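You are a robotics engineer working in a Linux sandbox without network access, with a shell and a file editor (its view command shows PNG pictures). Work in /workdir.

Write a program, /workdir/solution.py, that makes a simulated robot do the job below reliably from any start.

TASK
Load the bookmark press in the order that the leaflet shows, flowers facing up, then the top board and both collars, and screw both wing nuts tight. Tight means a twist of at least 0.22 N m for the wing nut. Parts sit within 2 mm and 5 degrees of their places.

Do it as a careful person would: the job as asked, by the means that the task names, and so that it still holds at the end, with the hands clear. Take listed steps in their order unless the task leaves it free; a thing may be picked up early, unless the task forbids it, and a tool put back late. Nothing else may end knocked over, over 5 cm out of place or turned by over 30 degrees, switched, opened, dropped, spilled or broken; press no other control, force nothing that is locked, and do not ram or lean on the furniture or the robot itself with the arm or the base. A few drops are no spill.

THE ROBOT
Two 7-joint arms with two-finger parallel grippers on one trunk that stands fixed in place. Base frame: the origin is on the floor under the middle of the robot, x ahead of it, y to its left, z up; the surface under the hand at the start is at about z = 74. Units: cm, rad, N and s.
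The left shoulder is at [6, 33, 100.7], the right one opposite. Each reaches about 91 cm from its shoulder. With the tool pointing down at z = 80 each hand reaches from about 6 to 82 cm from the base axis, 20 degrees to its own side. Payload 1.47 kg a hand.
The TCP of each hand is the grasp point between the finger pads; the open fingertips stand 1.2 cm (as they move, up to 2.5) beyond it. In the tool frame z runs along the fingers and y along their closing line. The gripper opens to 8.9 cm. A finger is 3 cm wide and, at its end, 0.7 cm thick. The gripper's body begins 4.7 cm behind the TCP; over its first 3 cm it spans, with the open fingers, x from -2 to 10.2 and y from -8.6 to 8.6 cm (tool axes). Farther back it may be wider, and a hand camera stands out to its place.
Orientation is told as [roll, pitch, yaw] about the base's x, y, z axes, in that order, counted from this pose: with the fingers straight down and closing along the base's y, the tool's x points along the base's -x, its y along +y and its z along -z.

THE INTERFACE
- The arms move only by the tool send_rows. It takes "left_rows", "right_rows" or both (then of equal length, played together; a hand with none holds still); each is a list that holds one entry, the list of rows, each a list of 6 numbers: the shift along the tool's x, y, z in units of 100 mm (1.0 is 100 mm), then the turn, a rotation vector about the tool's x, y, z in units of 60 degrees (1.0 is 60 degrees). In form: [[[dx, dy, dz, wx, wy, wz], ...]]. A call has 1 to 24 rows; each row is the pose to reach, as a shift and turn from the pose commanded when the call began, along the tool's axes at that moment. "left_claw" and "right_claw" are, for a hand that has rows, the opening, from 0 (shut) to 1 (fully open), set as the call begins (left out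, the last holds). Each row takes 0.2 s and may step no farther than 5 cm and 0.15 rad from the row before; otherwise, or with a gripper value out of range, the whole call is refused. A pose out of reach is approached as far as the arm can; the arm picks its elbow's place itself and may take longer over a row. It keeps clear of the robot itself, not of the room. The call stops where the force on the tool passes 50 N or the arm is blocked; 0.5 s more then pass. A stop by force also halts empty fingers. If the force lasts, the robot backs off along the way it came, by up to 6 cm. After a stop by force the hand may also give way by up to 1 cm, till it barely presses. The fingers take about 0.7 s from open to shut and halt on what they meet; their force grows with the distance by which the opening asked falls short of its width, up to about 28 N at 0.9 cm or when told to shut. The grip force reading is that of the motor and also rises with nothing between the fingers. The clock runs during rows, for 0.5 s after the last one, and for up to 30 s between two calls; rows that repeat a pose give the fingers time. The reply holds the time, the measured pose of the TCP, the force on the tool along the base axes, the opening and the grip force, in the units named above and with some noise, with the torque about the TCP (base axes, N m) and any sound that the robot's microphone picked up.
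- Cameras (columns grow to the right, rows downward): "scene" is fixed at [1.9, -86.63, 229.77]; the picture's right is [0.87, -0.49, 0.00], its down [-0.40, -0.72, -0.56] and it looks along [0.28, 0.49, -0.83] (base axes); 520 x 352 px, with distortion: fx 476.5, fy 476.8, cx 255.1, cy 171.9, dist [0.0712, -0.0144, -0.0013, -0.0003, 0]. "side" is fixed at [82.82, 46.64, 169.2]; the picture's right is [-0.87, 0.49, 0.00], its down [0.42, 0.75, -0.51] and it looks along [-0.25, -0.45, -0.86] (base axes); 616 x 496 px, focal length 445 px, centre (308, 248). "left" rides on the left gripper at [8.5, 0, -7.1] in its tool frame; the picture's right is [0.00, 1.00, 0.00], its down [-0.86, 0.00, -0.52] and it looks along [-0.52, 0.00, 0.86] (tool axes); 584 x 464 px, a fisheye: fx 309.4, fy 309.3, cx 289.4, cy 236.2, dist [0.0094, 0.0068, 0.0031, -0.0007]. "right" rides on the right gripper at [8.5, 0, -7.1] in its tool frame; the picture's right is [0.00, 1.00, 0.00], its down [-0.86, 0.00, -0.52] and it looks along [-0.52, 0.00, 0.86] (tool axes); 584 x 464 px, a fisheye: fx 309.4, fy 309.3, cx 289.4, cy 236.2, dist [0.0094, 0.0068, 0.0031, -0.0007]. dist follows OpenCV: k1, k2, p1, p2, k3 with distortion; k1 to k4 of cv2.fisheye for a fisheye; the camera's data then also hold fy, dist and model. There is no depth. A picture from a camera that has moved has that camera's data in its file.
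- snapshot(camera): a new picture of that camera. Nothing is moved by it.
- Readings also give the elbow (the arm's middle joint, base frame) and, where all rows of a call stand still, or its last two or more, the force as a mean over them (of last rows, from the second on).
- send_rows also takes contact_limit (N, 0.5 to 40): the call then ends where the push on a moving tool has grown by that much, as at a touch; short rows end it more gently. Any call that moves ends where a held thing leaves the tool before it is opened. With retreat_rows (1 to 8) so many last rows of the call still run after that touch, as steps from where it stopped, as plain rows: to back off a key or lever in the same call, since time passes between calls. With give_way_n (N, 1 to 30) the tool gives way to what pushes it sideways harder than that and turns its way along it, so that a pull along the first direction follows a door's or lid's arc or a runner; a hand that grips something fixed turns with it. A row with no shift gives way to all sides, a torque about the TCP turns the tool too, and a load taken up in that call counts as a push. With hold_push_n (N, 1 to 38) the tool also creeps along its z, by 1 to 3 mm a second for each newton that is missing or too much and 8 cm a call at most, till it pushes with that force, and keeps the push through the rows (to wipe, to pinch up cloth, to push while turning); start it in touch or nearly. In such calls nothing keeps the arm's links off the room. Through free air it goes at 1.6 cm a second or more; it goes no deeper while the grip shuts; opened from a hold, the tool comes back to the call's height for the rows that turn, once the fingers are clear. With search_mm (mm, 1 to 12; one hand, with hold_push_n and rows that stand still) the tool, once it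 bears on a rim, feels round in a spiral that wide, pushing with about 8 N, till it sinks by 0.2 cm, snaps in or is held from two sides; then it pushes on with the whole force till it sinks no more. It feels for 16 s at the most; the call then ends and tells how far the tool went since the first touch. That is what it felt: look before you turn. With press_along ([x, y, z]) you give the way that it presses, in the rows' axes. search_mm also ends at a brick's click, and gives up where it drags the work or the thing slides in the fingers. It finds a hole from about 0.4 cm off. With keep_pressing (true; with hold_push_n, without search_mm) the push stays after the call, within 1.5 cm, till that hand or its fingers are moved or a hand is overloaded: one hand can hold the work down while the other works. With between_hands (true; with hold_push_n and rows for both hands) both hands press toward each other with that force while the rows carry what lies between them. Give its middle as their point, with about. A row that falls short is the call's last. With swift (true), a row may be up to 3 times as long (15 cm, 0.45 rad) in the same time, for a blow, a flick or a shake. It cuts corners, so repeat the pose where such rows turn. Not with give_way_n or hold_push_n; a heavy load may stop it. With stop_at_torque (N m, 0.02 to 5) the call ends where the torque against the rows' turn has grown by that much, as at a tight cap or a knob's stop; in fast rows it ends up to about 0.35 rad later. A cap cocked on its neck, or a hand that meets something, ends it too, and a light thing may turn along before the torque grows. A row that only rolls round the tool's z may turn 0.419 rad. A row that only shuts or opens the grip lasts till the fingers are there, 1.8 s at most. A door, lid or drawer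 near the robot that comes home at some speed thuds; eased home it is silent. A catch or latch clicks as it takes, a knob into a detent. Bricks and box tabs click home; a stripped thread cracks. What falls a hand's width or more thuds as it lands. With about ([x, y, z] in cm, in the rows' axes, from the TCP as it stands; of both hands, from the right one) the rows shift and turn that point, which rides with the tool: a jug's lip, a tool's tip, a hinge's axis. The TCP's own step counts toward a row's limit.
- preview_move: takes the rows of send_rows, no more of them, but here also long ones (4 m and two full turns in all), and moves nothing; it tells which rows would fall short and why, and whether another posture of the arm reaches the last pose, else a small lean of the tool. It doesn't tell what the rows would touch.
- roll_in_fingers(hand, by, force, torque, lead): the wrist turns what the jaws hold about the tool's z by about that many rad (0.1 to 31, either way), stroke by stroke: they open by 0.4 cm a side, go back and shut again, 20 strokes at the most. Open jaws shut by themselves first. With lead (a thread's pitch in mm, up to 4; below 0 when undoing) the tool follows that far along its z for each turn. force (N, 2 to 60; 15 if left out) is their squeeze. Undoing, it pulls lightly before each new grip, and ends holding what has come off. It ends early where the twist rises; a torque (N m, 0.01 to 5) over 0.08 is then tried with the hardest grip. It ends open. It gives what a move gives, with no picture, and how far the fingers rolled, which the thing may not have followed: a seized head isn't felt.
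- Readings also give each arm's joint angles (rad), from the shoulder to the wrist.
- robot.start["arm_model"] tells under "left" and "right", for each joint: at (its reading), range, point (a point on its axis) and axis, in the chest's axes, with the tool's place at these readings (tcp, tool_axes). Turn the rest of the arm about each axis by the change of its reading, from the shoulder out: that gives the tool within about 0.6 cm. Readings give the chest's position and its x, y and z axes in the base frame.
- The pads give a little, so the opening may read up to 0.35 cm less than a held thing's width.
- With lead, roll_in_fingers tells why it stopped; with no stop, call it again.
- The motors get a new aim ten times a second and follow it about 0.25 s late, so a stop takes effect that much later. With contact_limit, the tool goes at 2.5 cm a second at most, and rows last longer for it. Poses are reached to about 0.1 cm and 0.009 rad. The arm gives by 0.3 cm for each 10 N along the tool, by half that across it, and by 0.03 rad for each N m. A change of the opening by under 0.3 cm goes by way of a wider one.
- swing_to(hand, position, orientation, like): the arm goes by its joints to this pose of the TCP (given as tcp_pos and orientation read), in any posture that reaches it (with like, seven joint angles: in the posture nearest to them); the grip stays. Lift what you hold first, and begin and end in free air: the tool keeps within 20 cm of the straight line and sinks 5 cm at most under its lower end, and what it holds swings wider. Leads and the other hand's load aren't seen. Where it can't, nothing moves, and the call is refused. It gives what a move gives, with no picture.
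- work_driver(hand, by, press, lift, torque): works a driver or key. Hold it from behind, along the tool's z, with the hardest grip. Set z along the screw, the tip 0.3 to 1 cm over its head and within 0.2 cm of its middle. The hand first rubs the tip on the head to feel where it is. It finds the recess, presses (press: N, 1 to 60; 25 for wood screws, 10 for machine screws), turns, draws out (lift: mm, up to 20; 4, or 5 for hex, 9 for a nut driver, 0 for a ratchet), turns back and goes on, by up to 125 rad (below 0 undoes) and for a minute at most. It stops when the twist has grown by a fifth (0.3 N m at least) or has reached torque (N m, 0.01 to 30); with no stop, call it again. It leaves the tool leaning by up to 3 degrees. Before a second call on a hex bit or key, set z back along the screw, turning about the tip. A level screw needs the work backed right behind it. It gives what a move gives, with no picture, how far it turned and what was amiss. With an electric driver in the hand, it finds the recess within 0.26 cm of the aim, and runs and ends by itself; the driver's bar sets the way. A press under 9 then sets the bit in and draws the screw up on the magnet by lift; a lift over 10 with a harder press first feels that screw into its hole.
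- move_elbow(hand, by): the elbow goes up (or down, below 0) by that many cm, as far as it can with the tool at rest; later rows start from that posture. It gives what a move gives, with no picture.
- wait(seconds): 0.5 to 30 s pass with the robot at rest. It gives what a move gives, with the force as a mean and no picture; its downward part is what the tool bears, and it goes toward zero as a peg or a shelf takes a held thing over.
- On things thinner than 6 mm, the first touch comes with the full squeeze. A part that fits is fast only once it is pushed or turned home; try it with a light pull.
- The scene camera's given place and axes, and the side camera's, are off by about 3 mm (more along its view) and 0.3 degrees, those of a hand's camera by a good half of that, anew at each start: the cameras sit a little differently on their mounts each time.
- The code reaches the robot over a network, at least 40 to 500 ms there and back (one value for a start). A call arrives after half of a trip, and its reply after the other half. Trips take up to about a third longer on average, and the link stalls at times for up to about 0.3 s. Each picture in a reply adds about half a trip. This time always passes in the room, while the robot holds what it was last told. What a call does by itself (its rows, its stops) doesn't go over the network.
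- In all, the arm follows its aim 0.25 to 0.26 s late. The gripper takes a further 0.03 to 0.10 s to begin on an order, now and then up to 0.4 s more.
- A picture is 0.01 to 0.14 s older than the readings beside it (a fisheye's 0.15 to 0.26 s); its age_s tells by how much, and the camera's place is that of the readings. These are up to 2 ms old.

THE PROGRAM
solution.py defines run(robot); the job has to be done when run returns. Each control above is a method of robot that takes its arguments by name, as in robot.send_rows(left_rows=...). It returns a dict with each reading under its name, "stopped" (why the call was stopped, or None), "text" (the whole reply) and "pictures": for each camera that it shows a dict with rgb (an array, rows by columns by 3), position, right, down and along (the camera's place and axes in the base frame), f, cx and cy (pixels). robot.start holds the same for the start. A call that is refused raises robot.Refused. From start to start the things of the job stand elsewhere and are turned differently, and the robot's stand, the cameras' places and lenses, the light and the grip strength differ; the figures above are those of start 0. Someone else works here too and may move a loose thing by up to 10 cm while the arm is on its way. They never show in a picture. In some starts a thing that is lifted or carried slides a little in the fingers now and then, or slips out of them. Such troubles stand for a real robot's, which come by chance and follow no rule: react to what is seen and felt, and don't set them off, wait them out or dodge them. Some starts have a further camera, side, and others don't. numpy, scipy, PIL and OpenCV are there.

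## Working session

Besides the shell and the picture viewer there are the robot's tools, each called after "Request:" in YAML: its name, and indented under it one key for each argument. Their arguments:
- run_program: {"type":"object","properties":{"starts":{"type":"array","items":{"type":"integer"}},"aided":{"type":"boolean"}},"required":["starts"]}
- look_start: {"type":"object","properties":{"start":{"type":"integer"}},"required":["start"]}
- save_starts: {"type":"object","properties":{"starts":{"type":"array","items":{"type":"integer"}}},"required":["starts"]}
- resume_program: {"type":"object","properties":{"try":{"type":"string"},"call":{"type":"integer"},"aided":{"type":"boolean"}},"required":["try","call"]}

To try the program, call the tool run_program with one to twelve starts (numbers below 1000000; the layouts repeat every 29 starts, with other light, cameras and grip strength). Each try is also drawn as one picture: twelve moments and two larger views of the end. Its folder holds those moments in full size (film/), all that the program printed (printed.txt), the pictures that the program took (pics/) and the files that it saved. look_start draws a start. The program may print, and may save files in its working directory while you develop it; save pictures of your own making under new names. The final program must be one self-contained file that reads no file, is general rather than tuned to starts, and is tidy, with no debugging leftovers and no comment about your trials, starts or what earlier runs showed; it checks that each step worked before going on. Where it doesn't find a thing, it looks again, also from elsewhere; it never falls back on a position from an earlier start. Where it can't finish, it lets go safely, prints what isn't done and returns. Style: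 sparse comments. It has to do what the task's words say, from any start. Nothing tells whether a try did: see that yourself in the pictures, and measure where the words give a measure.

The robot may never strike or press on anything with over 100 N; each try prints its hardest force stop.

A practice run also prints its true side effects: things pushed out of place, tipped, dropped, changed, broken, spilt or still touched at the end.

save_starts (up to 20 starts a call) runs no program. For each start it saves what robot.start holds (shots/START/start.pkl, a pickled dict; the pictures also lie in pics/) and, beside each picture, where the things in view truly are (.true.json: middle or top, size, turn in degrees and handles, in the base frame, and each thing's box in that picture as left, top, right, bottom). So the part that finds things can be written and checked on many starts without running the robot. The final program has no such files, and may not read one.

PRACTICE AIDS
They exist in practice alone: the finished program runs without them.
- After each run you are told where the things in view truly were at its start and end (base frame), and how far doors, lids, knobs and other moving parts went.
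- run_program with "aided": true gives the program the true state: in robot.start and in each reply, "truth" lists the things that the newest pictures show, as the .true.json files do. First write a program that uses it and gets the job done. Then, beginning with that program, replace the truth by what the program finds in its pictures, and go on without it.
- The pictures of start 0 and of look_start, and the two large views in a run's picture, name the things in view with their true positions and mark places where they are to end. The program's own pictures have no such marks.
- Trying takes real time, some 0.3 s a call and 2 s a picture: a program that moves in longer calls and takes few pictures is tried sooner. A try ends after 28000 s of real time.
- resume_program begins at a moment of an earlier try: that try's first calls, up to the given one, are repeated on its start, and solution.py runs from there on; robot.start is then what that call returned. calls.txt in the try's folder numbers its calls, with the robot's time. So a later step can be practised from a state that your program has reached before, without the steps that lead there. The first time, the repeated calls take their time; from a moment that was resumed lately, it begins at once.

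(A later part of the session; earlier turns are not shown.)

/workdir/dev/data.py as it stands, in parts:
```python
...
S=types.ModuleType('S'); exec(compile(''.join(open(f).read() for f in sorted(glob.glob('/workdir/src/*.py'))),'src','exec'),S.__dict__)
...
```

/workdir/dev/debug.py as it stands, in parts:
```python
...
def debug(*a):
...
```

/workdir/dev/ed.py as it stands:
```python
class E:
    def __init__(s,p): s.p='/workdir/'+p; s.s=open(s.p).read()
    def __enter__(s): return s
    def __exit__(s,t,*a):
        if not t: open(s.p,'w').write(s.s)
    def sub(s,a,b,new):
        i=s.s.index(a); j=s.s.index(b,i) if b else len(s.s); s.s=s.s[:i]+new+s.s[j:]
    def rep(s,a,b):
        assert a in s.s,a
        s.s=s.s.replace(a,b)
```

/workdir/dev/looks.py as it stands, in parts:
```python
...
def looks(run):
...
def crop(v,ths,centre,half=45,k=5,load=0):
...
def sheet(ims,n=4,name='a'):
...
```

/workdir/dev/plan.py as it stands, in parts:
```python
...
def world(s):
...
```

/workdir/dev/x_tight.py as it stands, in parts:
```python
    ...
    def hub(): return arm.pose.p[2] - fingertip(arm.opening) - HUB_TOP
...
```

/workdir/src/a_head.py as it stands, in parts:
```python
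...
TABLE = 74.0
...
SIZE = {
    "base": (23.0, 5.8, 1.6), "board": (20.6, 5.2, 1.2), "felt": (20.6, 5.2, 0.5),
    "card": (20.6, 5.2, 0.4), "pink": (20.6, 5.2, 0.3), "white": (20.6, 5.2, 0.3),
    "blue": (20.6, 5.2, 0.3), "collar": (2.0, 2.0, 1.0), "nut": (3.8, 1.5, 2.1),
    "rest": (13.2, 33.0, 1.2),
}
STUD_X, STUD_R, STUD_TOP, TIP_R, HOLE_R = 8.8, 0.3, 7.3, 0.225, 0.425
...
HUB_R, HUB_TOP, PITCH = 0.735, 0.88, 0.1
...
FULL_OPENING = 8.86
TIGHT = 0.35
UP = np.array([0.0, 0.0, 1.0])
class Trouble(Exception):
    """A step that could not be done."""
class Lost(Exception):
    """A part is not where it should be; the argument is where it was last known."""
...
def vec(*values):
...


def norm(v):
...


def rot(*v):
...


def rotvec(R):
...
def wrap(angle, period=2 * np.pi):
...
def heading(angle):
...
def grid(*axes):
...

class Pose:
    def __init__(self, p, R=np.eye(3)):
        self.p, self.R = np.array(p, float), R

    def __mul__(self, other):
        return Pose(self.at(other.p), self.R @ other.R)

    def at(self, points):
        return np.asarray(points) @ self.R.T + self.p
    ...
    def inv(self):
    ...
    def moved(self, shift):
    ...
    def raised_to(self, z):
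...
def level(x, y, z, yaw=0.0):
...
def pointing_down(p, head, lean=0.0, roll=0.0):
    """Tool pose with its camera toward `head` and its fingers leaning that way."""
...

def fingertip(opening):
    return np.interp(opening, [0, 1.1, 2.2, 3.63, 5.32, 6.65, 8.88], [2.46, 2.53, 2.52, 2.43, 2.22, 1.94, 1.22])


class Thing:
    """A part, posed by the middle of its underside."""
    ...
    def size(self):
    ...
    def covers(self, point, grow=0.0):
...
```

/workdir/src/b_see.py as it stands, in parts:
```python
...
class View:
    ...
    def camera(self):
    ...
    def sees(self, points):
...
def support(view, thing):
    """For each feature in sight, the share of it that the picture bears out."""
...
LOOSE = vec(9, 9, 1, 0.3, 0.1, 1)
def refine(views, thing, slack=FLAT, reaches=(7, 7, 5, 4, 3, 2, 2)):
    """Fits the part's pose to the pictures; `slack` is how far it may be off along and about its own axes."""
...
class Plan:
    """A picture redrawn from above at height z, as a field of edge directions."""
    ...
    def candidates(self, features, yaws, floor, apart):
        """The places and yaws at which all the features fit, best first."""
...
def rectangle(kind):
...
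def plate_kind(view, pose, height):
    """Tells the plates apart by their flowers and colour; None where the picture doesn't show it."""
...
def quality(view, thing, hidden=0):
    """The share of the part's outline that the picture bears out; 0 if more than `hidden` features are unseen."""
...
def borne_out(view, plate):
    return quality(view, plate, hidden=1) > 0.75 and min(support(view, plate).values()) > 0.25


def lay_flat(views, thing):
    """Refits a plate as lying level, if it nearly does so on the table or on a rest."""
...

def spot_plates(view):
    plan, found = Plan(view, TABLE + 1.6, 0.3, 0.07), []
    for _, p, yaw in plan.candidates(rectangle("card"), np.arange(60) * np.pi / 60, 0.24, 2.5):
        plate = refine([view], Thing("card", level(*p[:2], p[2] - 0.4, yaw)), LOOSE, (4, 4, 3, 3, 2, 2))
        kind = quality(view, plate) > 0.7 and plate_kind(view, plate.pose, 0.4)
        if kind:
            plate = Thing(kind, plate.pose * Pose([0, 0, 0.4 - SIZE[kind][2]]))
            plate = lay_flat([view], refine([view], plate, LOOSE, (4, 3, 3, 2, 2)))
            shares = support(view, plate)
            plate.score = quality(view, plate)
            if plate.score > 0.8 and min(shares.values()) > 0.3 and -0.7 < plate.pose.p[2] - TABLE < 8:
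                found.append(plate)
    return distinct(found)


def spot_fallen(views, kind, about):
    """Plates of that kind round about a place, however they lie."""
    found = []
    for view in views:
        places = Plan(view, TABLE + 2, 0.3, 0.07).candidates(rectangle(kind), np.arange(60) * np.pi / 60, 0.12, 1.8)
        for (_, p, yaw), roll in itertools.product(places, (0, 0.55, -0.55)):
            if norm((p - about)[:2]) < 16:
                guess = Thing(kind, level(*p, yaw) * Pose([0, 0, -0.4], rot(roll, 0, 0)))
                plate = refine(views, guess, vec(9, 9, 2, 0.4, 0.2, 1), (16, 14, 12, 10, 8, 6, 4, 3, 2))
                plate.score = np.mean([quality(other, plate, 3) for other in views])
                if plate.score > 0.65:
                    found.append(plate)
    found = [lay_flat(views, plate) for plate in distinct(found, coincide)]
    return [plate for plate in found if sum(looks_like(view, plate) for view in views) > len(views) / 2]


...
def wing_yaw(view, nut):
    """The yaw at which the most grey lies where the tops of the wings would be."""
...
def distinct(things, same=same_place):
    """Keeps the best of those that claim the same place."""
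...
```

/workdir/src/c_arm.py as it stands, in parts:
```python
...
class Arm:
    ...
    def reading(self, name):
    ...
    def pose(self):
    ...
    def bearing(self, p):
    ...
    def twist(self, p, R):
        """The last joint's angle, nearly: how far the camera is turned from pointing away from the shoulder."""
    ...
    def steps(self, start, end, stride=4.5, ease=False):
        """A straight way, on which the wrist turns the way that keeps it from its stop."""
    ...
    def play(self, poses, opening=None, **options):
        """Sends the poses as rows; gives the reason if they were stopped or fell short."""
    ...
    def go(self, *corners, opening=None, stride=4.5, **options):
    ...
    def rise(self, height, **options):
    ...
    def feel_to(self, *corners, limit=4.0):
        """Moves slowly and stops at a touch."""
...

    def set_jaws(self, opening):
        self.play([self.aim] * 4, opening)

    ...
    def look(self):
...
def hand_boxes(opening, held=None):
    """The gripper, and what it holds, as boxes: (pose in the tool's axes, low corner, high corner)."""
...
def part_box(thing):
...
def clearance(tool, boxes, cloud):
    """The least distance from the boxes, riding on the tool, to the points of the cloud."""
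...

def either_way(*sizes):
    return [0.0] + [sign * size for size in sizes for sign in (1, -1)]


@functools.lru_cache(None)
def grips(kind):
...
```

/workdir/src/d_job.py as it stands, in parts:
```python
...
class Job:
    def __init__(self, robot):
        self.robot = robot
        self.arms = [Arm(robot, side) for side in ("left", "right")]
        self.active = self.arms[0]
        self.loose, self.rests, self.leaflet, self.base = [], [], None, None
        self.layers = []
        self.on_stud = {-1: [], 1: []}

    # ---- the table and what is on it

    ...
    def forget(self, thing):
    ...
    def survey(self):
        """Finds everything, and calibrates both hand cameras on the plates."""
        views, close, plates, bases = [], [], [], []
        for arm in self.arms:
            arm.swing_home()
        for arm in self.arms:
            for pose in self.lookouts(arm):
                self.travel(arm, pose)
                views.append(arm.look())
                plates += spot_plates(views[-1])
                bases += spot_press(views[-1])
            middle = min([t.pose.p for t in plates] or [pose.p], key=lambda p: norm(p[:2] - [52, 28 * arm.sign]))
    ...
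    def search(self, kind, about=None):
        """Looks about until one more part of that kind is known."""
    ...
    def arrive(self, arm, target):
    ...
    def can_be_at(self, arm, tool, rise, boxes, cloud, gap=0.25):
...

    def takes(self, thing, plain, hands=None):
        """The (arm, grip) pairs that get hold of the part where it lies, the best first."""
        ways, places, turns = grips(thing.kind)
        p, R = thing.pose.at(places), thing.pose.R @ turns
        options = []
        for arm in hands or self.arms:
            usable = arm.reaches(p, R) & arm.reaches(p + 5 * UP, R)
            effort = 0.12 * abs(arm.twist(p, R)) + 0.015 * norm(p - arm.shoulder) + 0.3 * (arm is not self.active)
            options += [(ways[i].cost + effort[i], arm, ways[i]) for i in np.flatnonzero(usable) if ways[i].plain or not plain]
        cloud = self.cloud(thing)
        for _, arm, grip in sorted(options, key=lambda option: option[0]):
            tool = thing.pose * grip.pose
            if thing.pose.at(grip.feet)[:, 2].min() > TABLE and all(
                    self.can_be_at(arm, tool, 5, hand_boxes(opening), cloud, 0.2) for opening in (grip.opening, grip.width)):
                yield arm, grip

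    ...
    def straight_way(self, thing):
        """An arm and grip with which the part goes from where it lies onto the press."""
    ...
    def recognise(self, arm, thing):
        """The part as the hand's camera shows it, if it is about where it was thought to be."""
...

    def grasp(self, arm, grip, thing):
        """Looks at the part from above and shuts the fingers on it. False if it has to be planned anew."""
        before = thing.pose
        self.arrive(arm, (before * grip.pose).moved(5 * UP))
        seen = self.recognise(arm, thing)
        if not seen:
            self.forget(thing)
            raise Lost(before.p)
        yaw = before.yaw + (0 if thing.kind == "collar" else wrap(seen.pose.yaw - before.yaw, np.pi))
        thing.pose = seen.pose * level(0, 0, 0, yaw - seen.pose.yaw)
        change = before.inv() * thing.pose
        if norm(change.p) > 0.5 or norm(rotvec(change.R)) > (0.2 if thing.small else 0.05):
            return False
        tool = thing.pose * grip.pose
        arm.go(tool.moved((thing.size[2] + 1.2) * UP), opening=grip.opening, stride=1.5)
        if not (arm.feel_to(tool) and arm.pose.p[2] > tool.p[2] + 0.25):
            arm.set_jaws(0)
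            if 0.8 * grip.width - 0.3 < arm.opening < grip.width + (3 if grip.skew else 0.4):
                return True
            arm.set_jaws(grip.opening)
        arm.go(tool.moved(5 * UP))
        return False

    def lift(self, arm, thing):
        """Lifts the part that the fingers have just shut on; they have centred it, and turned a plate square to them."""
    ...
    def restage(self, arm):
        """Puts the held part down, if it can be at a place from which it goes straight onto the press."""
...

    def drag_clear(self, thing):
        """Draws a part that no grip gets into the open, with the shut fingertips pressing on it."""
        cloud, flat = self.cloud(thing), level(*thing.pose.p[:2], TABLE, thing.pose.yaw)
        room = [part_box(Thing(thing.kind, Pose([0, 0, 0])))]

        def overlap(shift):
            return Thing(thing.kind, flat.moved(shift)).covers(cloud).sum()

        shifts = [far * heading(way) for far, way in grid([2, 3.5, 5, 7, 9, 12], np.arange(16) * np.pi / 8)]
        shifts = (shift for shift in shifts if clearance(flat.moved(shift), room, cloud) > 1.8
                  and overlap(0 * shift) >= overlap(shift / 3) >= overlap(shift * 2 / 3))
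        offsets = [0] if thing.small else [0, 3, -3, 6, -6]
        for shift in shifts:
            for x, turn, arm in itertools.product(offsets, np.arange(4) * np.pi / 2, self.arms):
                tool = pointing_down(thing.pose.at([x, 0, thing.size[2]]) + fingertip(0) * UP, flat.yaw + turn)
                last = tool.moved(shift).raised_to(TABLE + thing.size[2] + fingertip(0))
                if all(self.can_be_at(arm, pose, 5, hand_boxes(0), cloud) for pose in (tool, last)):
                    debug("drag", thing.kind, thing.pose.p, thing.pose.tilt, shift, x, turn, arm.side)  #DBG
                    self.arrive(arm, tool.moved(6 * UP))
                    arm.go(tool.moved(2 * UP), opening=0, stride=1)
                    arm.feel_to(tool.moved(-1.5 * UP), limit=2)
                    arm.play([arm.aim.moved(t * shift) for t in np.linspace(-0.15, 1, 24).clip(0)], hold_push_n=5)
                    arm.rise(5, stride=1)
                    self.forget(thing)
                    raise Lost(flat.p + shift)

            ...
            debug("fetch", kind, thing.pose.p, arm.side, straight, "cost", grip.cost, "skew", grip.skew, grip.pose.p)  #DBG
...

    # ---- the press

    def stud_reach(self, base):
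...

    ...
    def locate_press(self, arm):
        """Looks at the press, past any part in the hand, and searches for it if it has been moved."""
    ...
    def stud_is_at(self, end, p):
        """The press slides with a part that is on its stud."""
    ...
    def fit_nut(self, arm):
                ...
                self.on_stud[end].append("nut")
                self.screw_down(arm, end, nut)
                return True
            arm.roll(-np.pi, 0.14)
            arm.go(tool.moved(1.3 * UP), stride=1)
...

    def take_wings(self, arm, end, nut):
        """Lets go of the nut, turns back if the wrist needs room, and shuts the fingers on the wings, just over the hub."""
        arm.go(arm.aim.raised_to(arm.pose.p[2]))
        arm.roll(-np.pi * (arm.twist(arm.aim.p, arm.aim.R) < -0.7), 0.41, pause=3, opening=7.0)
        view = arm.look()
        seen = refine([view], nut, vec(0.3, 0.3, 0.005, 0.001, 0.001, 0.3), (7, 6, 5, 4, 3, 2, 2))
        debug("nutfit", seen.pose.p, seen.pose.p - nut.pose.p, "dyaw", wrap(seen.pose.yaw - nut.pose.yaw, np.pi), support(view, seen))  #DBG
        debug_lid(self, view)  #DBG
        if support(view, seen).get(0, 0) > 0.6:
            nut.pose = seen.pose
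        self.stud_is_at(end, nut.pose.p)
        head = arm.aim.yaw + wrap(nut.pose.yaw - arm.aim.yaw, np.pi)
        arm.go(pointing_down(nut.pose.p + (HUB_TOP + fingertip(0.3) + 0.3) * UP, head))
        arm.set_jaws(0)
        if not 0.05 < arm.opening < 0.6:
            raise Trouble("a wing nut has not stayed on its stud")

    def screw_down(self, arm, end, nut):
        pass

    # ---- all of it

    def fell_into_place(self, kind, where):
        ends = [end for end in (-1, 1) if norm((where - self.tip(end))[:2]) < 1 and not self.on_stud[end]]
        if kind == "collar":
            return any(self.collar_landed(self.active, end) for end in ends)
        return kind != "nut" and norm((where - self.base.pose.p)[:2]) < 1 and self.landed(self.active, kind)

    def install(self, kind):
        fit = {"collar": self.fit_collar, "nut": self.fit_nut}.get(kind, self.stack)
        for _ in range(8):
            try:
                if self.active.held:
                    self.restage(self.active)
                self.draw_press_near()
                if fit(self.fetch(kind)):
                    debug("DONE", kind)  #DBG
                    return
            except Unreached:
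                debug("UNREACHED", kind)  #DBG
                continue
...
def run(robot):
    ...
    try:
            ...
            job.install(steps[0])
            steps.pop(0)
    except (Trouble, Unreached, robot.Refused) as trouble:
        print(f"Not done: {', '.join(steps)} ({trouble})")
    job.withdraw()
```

View /workdir/view/geo.png

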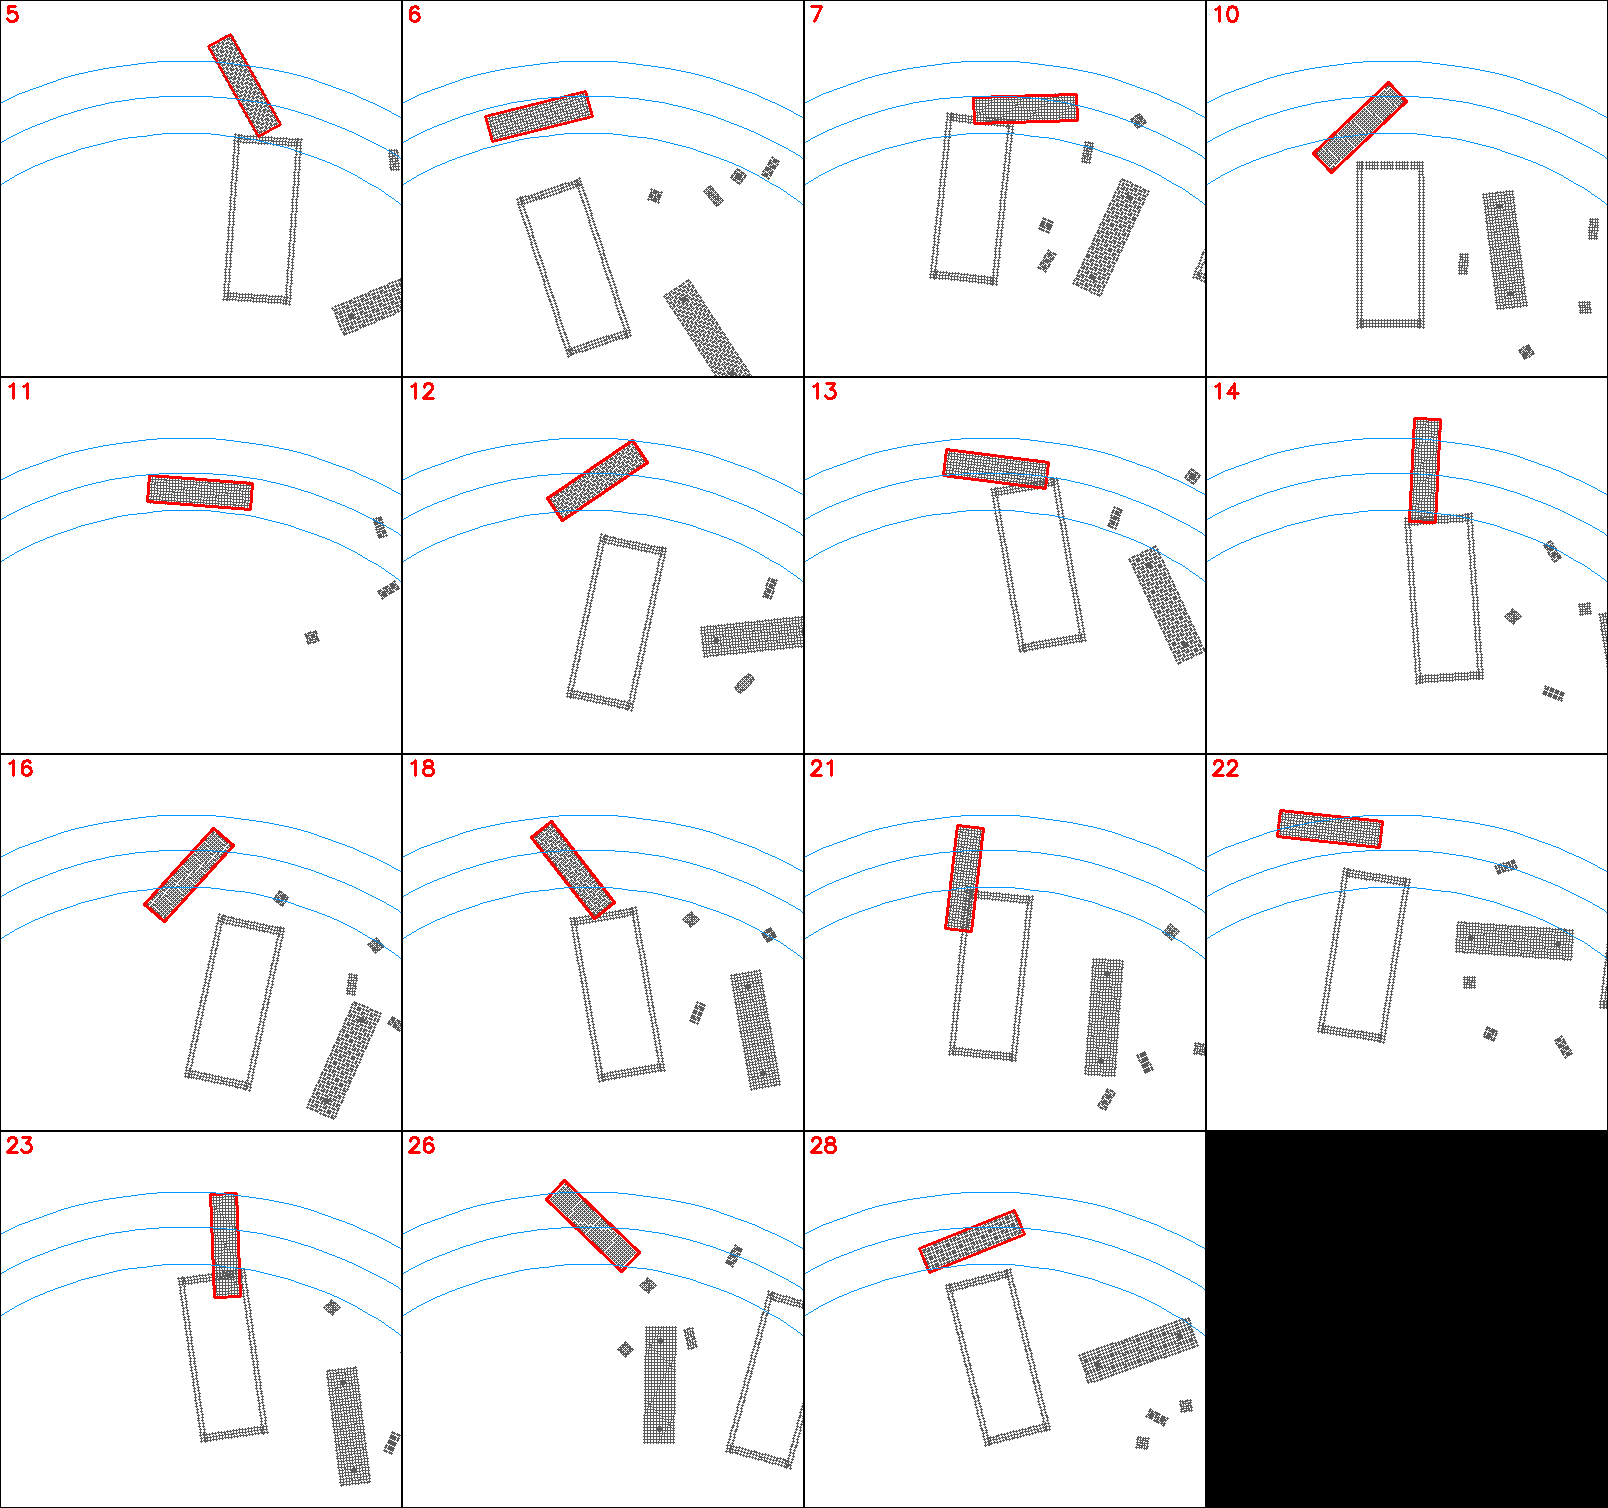

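```bash
cd /workdir; cat > /tmp/t65.py <<'EOF'
import sys; sys.path.insert(0,'/workdir/dev')
from looks import *
import time
L=looks('015_start65'); print(L.calls[:16], [c for c in L.calls if c>143])
ims=[]
for c in [c for c in L.calls if c<18 or c>143]:
    v=L(c); P=vec(83.4,25.9,75)
    if not v.sees(P[None])[0] or norm((v.camera.p-P)[:2])>45: continue
    cand=Plan(v, TABLE + 1.6, 0.3, 0.07).candidates(rectangle("card"), np.arange(60) * np.pi / 60, 0.12, 2.5)
    cand=[(round(float(s),2),p,round(np.degrees(y))) for s,p,y in cand if norm(p-P)<5]
    print(c,v.camera.p,cand,[(t.pose.p,round(t.pose.tilt,2),round(t.score,2)) for t in spot_fallen([v],'board',P)], [(t.kind,t.pose.p) for t in spot_plates(v) if norm(t.pose.p-P)<5])
    ims.append(crop(v,[],P,half=110,k=2))
sheet(ims[:8],4)
EOF
python /tmp/t65.py
```

```text
[4, 6, 8, 10, 12, 14, 16, 19, 21, 23, 25, 27, 29, 31, 33, 35] [145, 147, 149, 151, 154, 156, 158, 160, 162, 164, 166, 168, 171, 173, 175, 177]
6 [ 70.54  36.07 113.9 ] [(0.58, array([83.74, 25.87, 75.6 ]), 93)] [(array([83.3 , 25.88, 74.86]), np.float64(0.24), np.float64(1.0))] [('board', array([83.31, 25.88, 74.84]))]
8 [ 68.43   8.94 113.9 ] [(0.6, array([83.43, 26.04, 75.6 ]), 90)] [(array([83.2 , 25.85, 74.94]), np.float64(0.25), np.float64(1.0)), (array([82.52, 25.41, 76.24]), np.float64(0.11), np.float64(0.75))] []
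12 [49.78 30.48 99.  ] [(0.25, array([83.1 , 25.98, 75.6 ]), 93)] [(array([82.7 , 25.34, 75.99]), np.float64(0.58), np.float64(1.0)), (array([81.82, 25.84, 75.22]), np.float64(0.05), np.float64(0.73)), (array([78.87, 25.31, 77.29]), np.float64(0.1), np.float64(0.73))] []
147 [ 70.46  35.94 113.96] [(0.6, array([83.36, 25.74, 75.6 ]), 93)] [(array([83.19, 25.98, 74.95]), np.float64(0.25), np.float64(1.0))] []
149 [ 68.47   8.89 113.93] [(0.59, array([83.47, 25.99, 75.6 ]), 90), (0.26, array([83.17, 30.19, 75.6 ]), 93)] [(array([83.15, 25.79, 75.08]), np.float64(0.25), np.float64(1.0)), (array([82.48, 25.36, 76.35]), np.float64(0.12), np.float64(0.75))] []
158 [ 68.7   -9.03 114.22] [(0.4, array([83.7 , 26.07, 75.6 ]), 87), (0.27, array([85.8 , 25.77, 75.6 ]), 78)] [(array([81.63, 22.8 , 78.39]), np.float64(0.21), np.float64(0.81)), (array([83.97, 27.1 , 73.32]), np.float64(0.3), np.float64(0.76))] []
173 [ 64.5  43.  106.9] [(0.59, array([83.4, 25.6, 75.6]), 93)] [(array([83.11, 26.01, 74.95]), np.float64(0.25), np.float64(1.0)), (array([82.07, 26.5 , 76.23]), np.float64(0.11), np.float64(0.67))] []
175 [ 62.44  15.99 106.88] [(0.57, array([83.4 , 25.89, 75.6 ]), 93), (0.26, array([83.1 , 30.39, 75.6 ]), 93)] [(array([83.4, 25.9, 74.7]), np.float64(0.31), np.float64(0.7)), (array([82.35, 25.81, 75.65]), np.float64(0.08), np.float64(0.66))] []
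```

View /workdir/view/a.png

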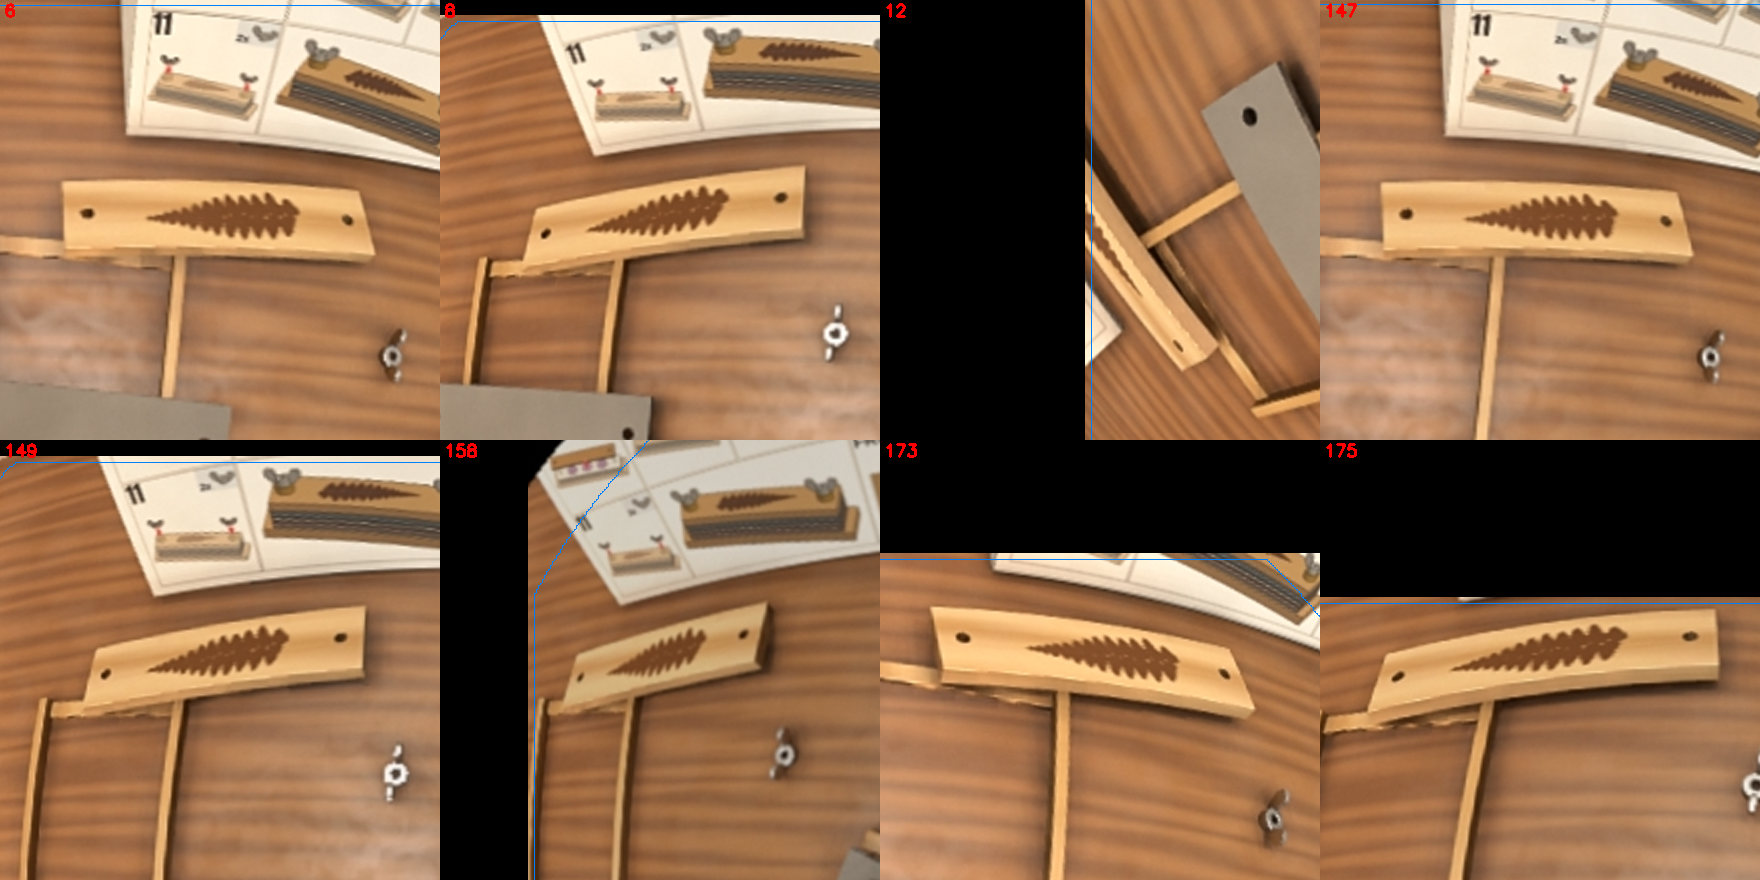

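```bash
cd /workdir; for d in runs/01[2345]*; do echo "$d fetch=$(grep -c 'fetch ' $d/log.txt) $(grep -E 'LOST|TEXT|UNREACH|caught' $d/log.txt | cut -c1-60 | head -5 | tr '\n' '|')"; done; cat runs/015_start58/printed.txt | head -5; grep -E "small" runs/015_start{58,60,62,66,68,70}/log.txt | grep False | cut -c1-170 | head -20
```

```text
runs/012_start0 fetch=0 
runs/013_start0 fetch=15 [174] LOST collar [88.288 27.147 74.   ]|[178] LOST collar [88.339 27.121 74.   ]|
runs/013_start17 fetch=20 [122] caught -0.118 [ 0.046 -0.015 -0.013] [-0.    -0.002  0|[170] caught 0.004 [-0.014  0.038  0.   ] [-0.     0.003 -0.|[229] caught 0.016 [ 0.006  0.072 -0.021] [-0.    -0.    -0.|[238] caught -0.104 [ 0.011  0.056 -0.002] [-0.     0.001  0|[311] collar caught [-0.025 -0.013 -0.049]|
runs/013_start8 fetch=23 [166] LOST felt [45.95   4.501 83.762]|
runs/014_start42 fetch=8 [142] LOST felt [61.165  1.076 83.554]|[157] LOST felt [61.972  3.906 75.445]|
runs/014_start43 fetch=12 
runs/014_start44 fetch=11 
runs/015_start51 fetch=12 [173] TEXT right hand out of reach, approached as far as the|[175] TEXT right hand out of reach, approached as far as the|[178] TEXT right hand out of reach, approached as far as the|[179] UNREACHED felt|[220] LOST board [90.299 45.333 74.148]|
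runs/015_start57 fetch=15 
runs/015_start58 fetch=11 
runs/015_start60 fetch=10 
runs/015_start62 fetch=10 
runs/015_start65 fetch=7 
runs/015_start66 fetch=10 
runs/015_start68 fetch=10 
runs/015_start69 fetch=16 [164] LOST board [72.158 21.892 75.202]|
runs/015_start70 fetch=13 
runs/015_start71 fetch=15 [154] LOST board [86.677 31.695 74.351]|[165] LOST board [86.774 31.76  74.379]|[176] LOST board [86.745 31.751 74.368]|[187] LOST board [86.757 31.749 74.376]|[198] LOST board [86.753 31.741 74.379]|
runs/015_start75 fetch=12 
Not done: felt, pink, card, white, card, blue, felt, board, collar, collar, nut, nut (the nut could not be gripped)
```

```bash
cd /workdir; cp -r src /tmp/src_v3; cat > /tmp/e1.py <<'EOF'
import sys; sys.path.insert(0,'/workdir/dev')
from ed import E
with E('src/b_see.py') as e:
    e.rep('return quality(view, plate, hidden=1) > 0.75','return quality(view, plate, hidden=2) > 0.75')
    e.sub('def spot_plates(view):','def spot_fallen(','''def fit_plate(view, guess):
    """The plate that lies about as the guess does, of whatever kind its face shows; None if there is none."""
    guess = refine([view], guess, LOOSE, (4, 4, 3, 3, 2, 2))
    kind = quality(view, guess) > 0.7 and plate_kind(view, guess.pose, guess.size[2])
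    if not kind:
        return None
    plate = Thing(kind, guess.pose * Pose([0, 0, guess.size[2] - SIZE[kind][2]]))
    plate = lay_flat([view], refine([view], plate, LOOSE, (4, 3, 3, 2, 2)))
    plate.score = quality(view, plate)
    whole = plate.score > 0.8 and min(support(view, plate).values()) > 0.3
    return plate if whole and -0.7 < plate.pose.p[2] - TABLE < 8 else None


def spot_plates(view):
    plan, found = Plan(view, TABLE + 1.6, 0.3, 0.07), []
    for score, p, yaw in plan.candidates(rectangle("card"), np.arange(60) * np.pi / 60, 0.24, 2.5):
        shapes = [("card", 0)] + [("board", roll) for roll in either_way(0.3) if score > 0.35]
        fits = (fit_plate(view, Thing(kind, level(*p, yaw) * Pose([0, 0, -SIZE[kind][2]], rot(roll, 0, 0))))
                for kind, roll in shapes)
        found += itertools.islice(filter(None, fits), 1)
    return distinct(found)


''')
with E('src/c_arm.py') as e:
    e.sub('def either_way(','@functools','')
    e.rep('''    def set_jaws(self''','''    def bear_down(self, push, sideways):
        """Presses down, and shifts so that the level part of the push comes nearer to `sideways`."""
        shift = 0.02 * (self.reading("ft_force") + sideways) * [1, 1, 0]
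        self.play([self.aim.moved(shift)] * 3, hold_push_n=push)

    def set_jaws(self''')
with E('src/a_head.py') as e:
    e.rep('''class Pose:''','''def either_way(*sizes):
    return [0.0] + [sign * size for size in sizes for sign in (1, -1)]


class Pose:''')
    e.rep('TIGHT = 0.35','TIGHT = 0.36')
    e.rep('''def fingertip(''','''def trail(pose, x, shift):
    """The poses of a flat part that is drawn along by the point x of its middle line, its far end trailing."""
    poses = [pose]
    for _ in range(20):
        yaw = poses[-1].yaw + (x and shift / 20 @ poses[-1].R[:, 1] / (x + 10 * np.sign(x)))
        poses.append(level(*poses[-1].at([x, 0, 0]) + shift / 20 - x * heading(yaw), yaw))
    return poses


def fingertip(''')
with E('src/d_job.py') as e:
    e.sub('    def grasp(self','        tool = thing.pose * grip.pose\n        arm.go(tool.moved((thing','''    def approach(self, arm, thing, tool):
        """Looks at the part from over the tool's pose. False if it lies so differently that it needs a new plan."""
        before = thing.pose
        self.arrive(arm, tool.moved(5 * UP))
        seen = self.recognise(arm, thing)
        if not seen:
            self.forget(thing)
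            raise Lost(before.p)
        yaw = before.yaw + (0 if thing.kind == "collar" else wrap(seen.pose.yaw - before.yaw, np.pi))
        thing.pose = seen.pose * level(0, 0, 0, yaw - seen.pose.yaw)
        change = before.inv() * thing.pose
        return norm(change.p) < 0.5 and norm(rotvec(change.R)) < (0.2 if thing.small else 0.05)

    def grasp(self, arm, grip, thing):
        """Shuts the fingers on the part. False if that has to be planned anew."""
        if not self.approach(arm, thing, thing.pose * grip.pose):
            return False
''')
    e.rep('def takes(self, thing, plain, hands=None):','def takes(self, thing, plain, without=None):')
    e.rep('for arm in hands or self.arms:','for arm in self.arms:')
    e.rep('''        cloud = self.cloud(thing)
        for _, arm, grip in sorted''','''        cloud = self.cloud(without or thing)
        for _, arm, grip in sorted''')
    e.sub('    def drag_clear(self','    # ---- the press\n','''    def drags(self, thing):
        """Ways to draw a part under the fingertips to where it is easy to grip: (arm, tool poses, its last place)."""
        cloud, flat = self.cloud(thing), level(*thing.pose.p[:2], TABLE, thing.pose.yaw)
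        room, hand = [part_box(Thing(thing.kind, Pose([0, 0, 0])))], hand_boxes(0 if thing.small else 2)
        offsets = [0] if thing.small else either_way(6.5)
        for far, way, x in grid([3, 5, 7, 9, 12, 15], np.arange(24) * np.pi / 12, offsets):
            path = [Thing(thing.kind, pose) for pose in trail(flat, x, far * heading(way))]
            overlaps = [part.covers(cloud).sum() for part in path[::4]]
            if np.diff(overlaps).max() > 0 or clearance(path[-1].pose, room, cloud) < 1.5:
                continue
            if not any(grip.cost < 2.5 for _, grip in itertools.islice(self.takes(path[-1], False, thing), 1)):
                continue
            for lean, turn, arm in itertools.product((0, 0.35, 0.65, 0.95), either_way(0.5, 1.57), self.arms):
                tool = pointing_down(thing.pose.at([x, 0, thing.size[2]]), arm.bearing(flat.p) + turn, lean)
                tool = tool * Pose([1.5 * (lean > 0), 0, -fingertip(2)])
                tools = [part.pose * flat.inv() * tool for part in path]
                sunk = tools[-1].moved((TABLE - thing.pose.p[2]) * UP)
                if all(self.can_be_at(arm, pose, 5, hand, cloud) for pose in (tool, tools[10], sunk)):
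                    debug("drag", thing.kind, thing.pose.p, thing.pose.tilt, far, way, x, lean, turn, arm.side, path[-1].pose.p, path[-1].pose.yaw)  #DBG
                    yield arm, tools, path[-1].pose

    def drag(self, thing, arm, tools, goal):
        if self.approach(arm, thing, tools[0]):
            arm.go(tools[0].moved(1.5 * UP), opening=0 if thing.small else 2, stride=1)
            arm.feel_to(tools[0].moved(-1.0 * UP), limit=2)
            poses = [tool.raised_to(arm.aim.p[2]) for tool in tools[:1] * 3 + tools]
            arm.play(poses, hold_push_n=5, press_along=(-UP @ arm.aim.R).tolist())
            arm.rise(5, stride=1)
            self.forget(thing)
            raise Lost(goal.p)

    def fetch(self, kind):
        """Ends with such a part in a hand that can fit it, after putting it down nearer if need be."""
        for _ in range(10):
            parts = self.parts(kind)[:2]
            if not parts:
                self.search(kind)
                continue
            plans = [(*way, t) for t in parts for way in [self.straight_way(t)] if way]
            straight = bool(plans)
            plans = plans or [(*way, t) for t in parts for way in itertools.islice(self.takes(t, False), 1)]
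            arm, grip, thing = min(plans, key=lambda plan: plan[1].cost + 0.3 * (plan[0] is not self.active),
                                   default=(None, None, parts[0]))
            awkward = not grip or (grip.cost > 4.5 and not thing.small)
            if awkward and (way := next(self.drags(thing), None)):
                self.drag(thing, *way)
                continue
            if not grip:
                raise Trouble(f"the {kind} lies where no grip gets it")
            debug("fetch", kind, thing.pose.p, arm.side, straight, "cost", grip.cost, "skew", grip.skew, grip.pose.p)  #DBG
            if self.grasp(arm, grip, thing):
                self.lift(arm, thing)
                if straight:
                    return arm
                self.restage(arm)
        raise Trouble(f"the {kind} could not be gripped")

''')
    e.sub('    def take_wings(self','    # ---- all of it','''    def take_wings(self, arm, end, nut):
        """Lets go of the nut, turns back if the wrist needs room, and shuts the fingers on the wings, just over the hub."""
        for again in (False, True, True):
            arm.go(Pose(arm.pose.p, arm.aim.R))
            arm.roll(-np.pi * (arm.twist(arm.aim.p, arm.aim.R) < -0.7), 0.41, pause=3, opening=7.0)
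            view = arm.look()
            guess = Thing("nut", nut.pose * level(0, 0, 0, again * wing_yaw(view, nut)))
            seen = refine([view], guess, vec(0.3, 0.3, 0.005, 0.001, 0.001, 0.3), (7, 6, 5, 4, 3, 2, 2))
            debug("nutfit", seen.pose.p, seen.pose.p - nut.pose.p, "dyaw", wrap(seen.pose.yaw - nut.pose.yaw, np.pi), support(view, seen))  #DBG
            if support(view, seen).get(0, 0) > 0.6:
                nut.pose = seen.pose
            self.stud_is_at(end, nut.pose.p)
            head = arm.aim.yaw + wrap(nut.pose.yaw - arm.aim.yaw, np.pi)
            arm.go(pointing_down(nut.pose.p + (HUB_TOP + fingertip(0.3) + 0.3) * UP, head))
            arm.set_jaws(0)
            if 0.05 < arm.opening < 0.6:
                return
        self.on_stud[end].pop()
        arm.set_jaws(7.0)
        raise Lost(nut.pose.p)

    def turn_nut(self, arm, nut, angle, step, **options):
        """Turns the nut, and counts how far down the thread it has gone."""
        before = arm.pose.yaw
        arm.roll(angle, step, **options)
        turned = wrap(before - arm.pose.yaw - angle / 2) + angle / 2
        nut.pose = level(*nut.pose.p[:2], nut.pose.p[2] - PITCH * turned / (2 * np.pi), arm.pose.yaw)

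    def screw_down(self, arm, end, nut):
        """Runs the nut down to its collar by half turns."""
        for _ in range(20):
            self.take_wings(arm, end, nut)
            if nut.pose.p[2] < self.top + SIZE["collar"][2] + 0.02:
                return
            room = arm.twist(arm.aim.p, arm.aim.R) + 2.4
            self.turn_nut(arm, nut, min(np.pi, room), 0.14, hold_push_n=8, stop_at_torque=0.08)
            debug("STROKE z", nut.pose.p[2], "by hand", arm.pose.p[2] - fingertip(arm.opening) - HUB_TOP, arm.reply["stopped"])  #DBG
            if arm.reply["stopped"] and nut.pose.p[2] < self.top + SIZE["collar"][2] + 0.1:
                return self.take_wings(arm, end, nut)
        raise Trouble("a wing nut binds on its stud")

    def tighten(self, arm, end, nut):
        """Turns the nut on in small steps. A push down and toward its middle keeps the press from turning along."""
        inward, twists = -4 * end * self.base.pose.R[:, 0], [0.0]
        while len(twists) < 50 and np.mean(twists[-2:]) < TIGHT and sum(t > 0.2 for t in twists) < 10:
            if arm.twist(arm.aim.p, arm.aim.R) < -2.0:
                self.take_wings(arm, end, nut)
            for push in (8, 16, 25, 25) if arm.reading("ft_force")[2] < 15 else ():
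                arm.bear_down(push, inward * push / 25)
            self.turn_nut(arm, nut, 0.12 if twists[-1] > 0.1 or len(twists) < 3 else 0.3, 0.05, hold_push_n=25)
            moving = arm.reading("wrist_torque")[2]  #DBG
            arm.bear_down(25, inward)
            twists.append(arm.reading("wrist_torque")[2])
            debug("TIGHT", len(twists), twists[-1], moving, "F", self.base.pose.R.T @ arm.reading("ft_force") * [end, 1, 1], "z", nut.pose.p[2], "by hand", arm.pose.p[2] - fingertip(arm.opening) - HUB_TOP, "op", arm.opening)  #DBG
        arm.go(Pose(arm.pose.p, arm.aim.R))
        arm.set_jaws(7.0)
        arm.rise(4)
        debug("base before", self.base.pose.p, np.degrees(self.base.pose.yaw))  #DBG
        self.locate_press(arm)
        debug("base after", self.base.pose.p, np.degrees(self.base.pose.yaw))  #DBG
        if np.mean(twists[-3:]) < 0.28:
            raise Trouble("a wing nut would not tighten")
        self.nuts[end] = arm, self.base.pose.inv() * nut.pose

    def retighten(self):
        """Tries the first nut again, for the second one may have eased it."""
        end, (arm, place) = next(iter(self.nuts.items()))
        nut = Thing("nut", self.base.pose * level(end * STUD_X, 0, place.p[2], place.yaw))
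        head = arm.bearing(nut.pose.p) + 0.8
        self.arrive(arm, pointing_down(nut.pose.p + 5.5 * UP, head + wrap(nut.pose.yaw - head, np.pi)))
        self.take_wings(arm, end, nut)
        self.tighten(arm, end, nut)

''')
    e.rep('''                self.screw_down(arm, end, nut)
''','''                self.screw_down(arm, end, nut)
                self.tighten(arm, end, nut)
''')
    e.rep('''        self.on_stud = {-1: [], 1: []}
''','''        self.on_stud = {-1: [], 1: []}
        self.nuts = {}
''')
    e.rep('''            steps.pop(0)
''','''            steps.pop(0)
        job.retighten()
''')
EOF
python /tmp/e1.py && python /tmp/t65.py | sed -e 's/\[(0.*)\] \[(array.*)\] \[/[/' | cut -c1-150; cat > /tmp/dr.py <<'EOF'
import sys; sys.path.insert(0,'/workdir/dev')
from plan import *
ims=[]
for s in (6,7,11,13,22,28,12,26):
    job=world(s); b=[t for t in job.loose if t.kind=='board'][0]
    job.loose=[t for t in job.loose if t.small or t is b]
    if s==7: b.pose=Pose([83.3,25.88,74.86],rot(0,.24,0)@rot(0,0,np.radians(92))); job.leaflet=level(89.5,11,74)
    if s==13: job.leaflet=level(90.5,-6,74)
    if s==22: job.leaflet=level(89.5,11,74)
    t0=time.time(); g=next(job.takes(b,False),None); S.debug=lambda *a:print('   ',*a)
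    d=next(job.drags(b),None); print(s,g and (g[1].cost,g[1].skew),'%.1fs'%(time.time()-t0))
    k=6; im=np.full((k*55,k*70,3),255,np.uint8)
    def px(P): return np.c_[(75-P[:,1])*k,(105-P[:,0])*k].astype(np.int32)
    for u in px(job.cloud(b)): cv2.circle(im,tuple(map(int,u)),1,(90,90,90),-1)
    for p,c in ((b.pose,(0,0,255)),)+(((d[2],(0,160,0)),) if d else ()): cv2.polylines(im,[px(p.at(np.array([[-10.3,-2.6,0],[10.3,-2.6,0],[10.3,2.6,0],[-10.3,2.6,0]])))],True,c,2)
    if d: cv2.polylines(im,[px(np.array([t.at([0,0,2.5]) for t in d[1]]))],False,(255,0,0),2)
    cv2.putText(im,str(s),(4,20),0,.7,(0,0,255),2); ims.append(cv2.copyMakeBorder(im,1,1,1,1,0))
cv2.imwrite('/workdir/view/geo.png',np.vstack([np.hstack(ims[i:i+4]) for i in range(0,len(ims),4)]))
EOF
python /tmp/dr.py
```

```text
[4, 6, 8, 10, 12, 14, 16, 19, 21, 23, 25, 27, 29, 31, 33, 35] [145, 147, 149, 151, 154, 156, 158, 160, 162, 164, 166, 168, 171, 173, 175, 177]
6 [ 70.54  36.07 113.9 ] [('board', array([83.31, 25.88, 74.84]))]
8 [ 68.43   8.94 113.9 ] [('board', array([83.19, 25.84, 74.95]))]
12 [49.78 30.48 99.  ] []
147 [ 70.46  35.94 113.96] [('board', array([83.19, 25.98, 74.96]))]
149 [ 68.47   8.89 113.93] [('board', array([83.16, 25.8 , 75.07]))]
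158 [ 68.7   -9.03 114.22] []
173 [ 64.5  43.  106.9] [('board', array([83.11, 26.01, 74.95]))]
175 [ 62.44  15.99 106.88] [('board', array([83.14, 25.89, 74.93]))]
    drag board [81.9 42.8 74. ] 0.0 3.0 2.6179938779914944 -6.5 0.35 0.0 left [80.06 44.54 74.  ] -1.2035164452430263
6 (4.300000000000001, 0.4) 3.3s
7 (6.46, 0.0) 0.7s
    drag board [82.1 30.2 75. ] 1.4901161193847656e-08 3.0 2.356194490192345 6.5 0.35 0.0 left [80.91 32.19 74.  ] -1.7854339970116748
11 (1.8, 0.0) 0.5s
13 (6.5200000000000005, -0.55) 2.3s
    drag board [90.2 45.4 74. ] 0.0 15.0 2.0943951023931953 6.5 0.65 0.0 left [86.78 56.35 74.  ] -2.393278841793514
22 (9.209999999999999, -0.4) 3.5s
    drag board [83.1 36.6 74. ] 0.0 3.0 2.356194490192345 0.0 0.35 0.0 left [80.98 38.72 74.  ] 1.9547687622336491
28 (3.3500000000000005, 0.2) 0.5s
    drag board [84.5 31.1 74. ] 0.0 3.0 0.0 -6.5 0.95 0.0 left [86.77 30.53 74.  ] 2.307411254010056
12 (1.96, 0.0) 0.1s
    drag board [86.2 32.  74. ] 0.0 3.0 0.0 6.5 0.95 0.0 left [88.66 32.59 74.  ] 0.6799176696447276
26 (1.96, 0.0) 0.1s
```

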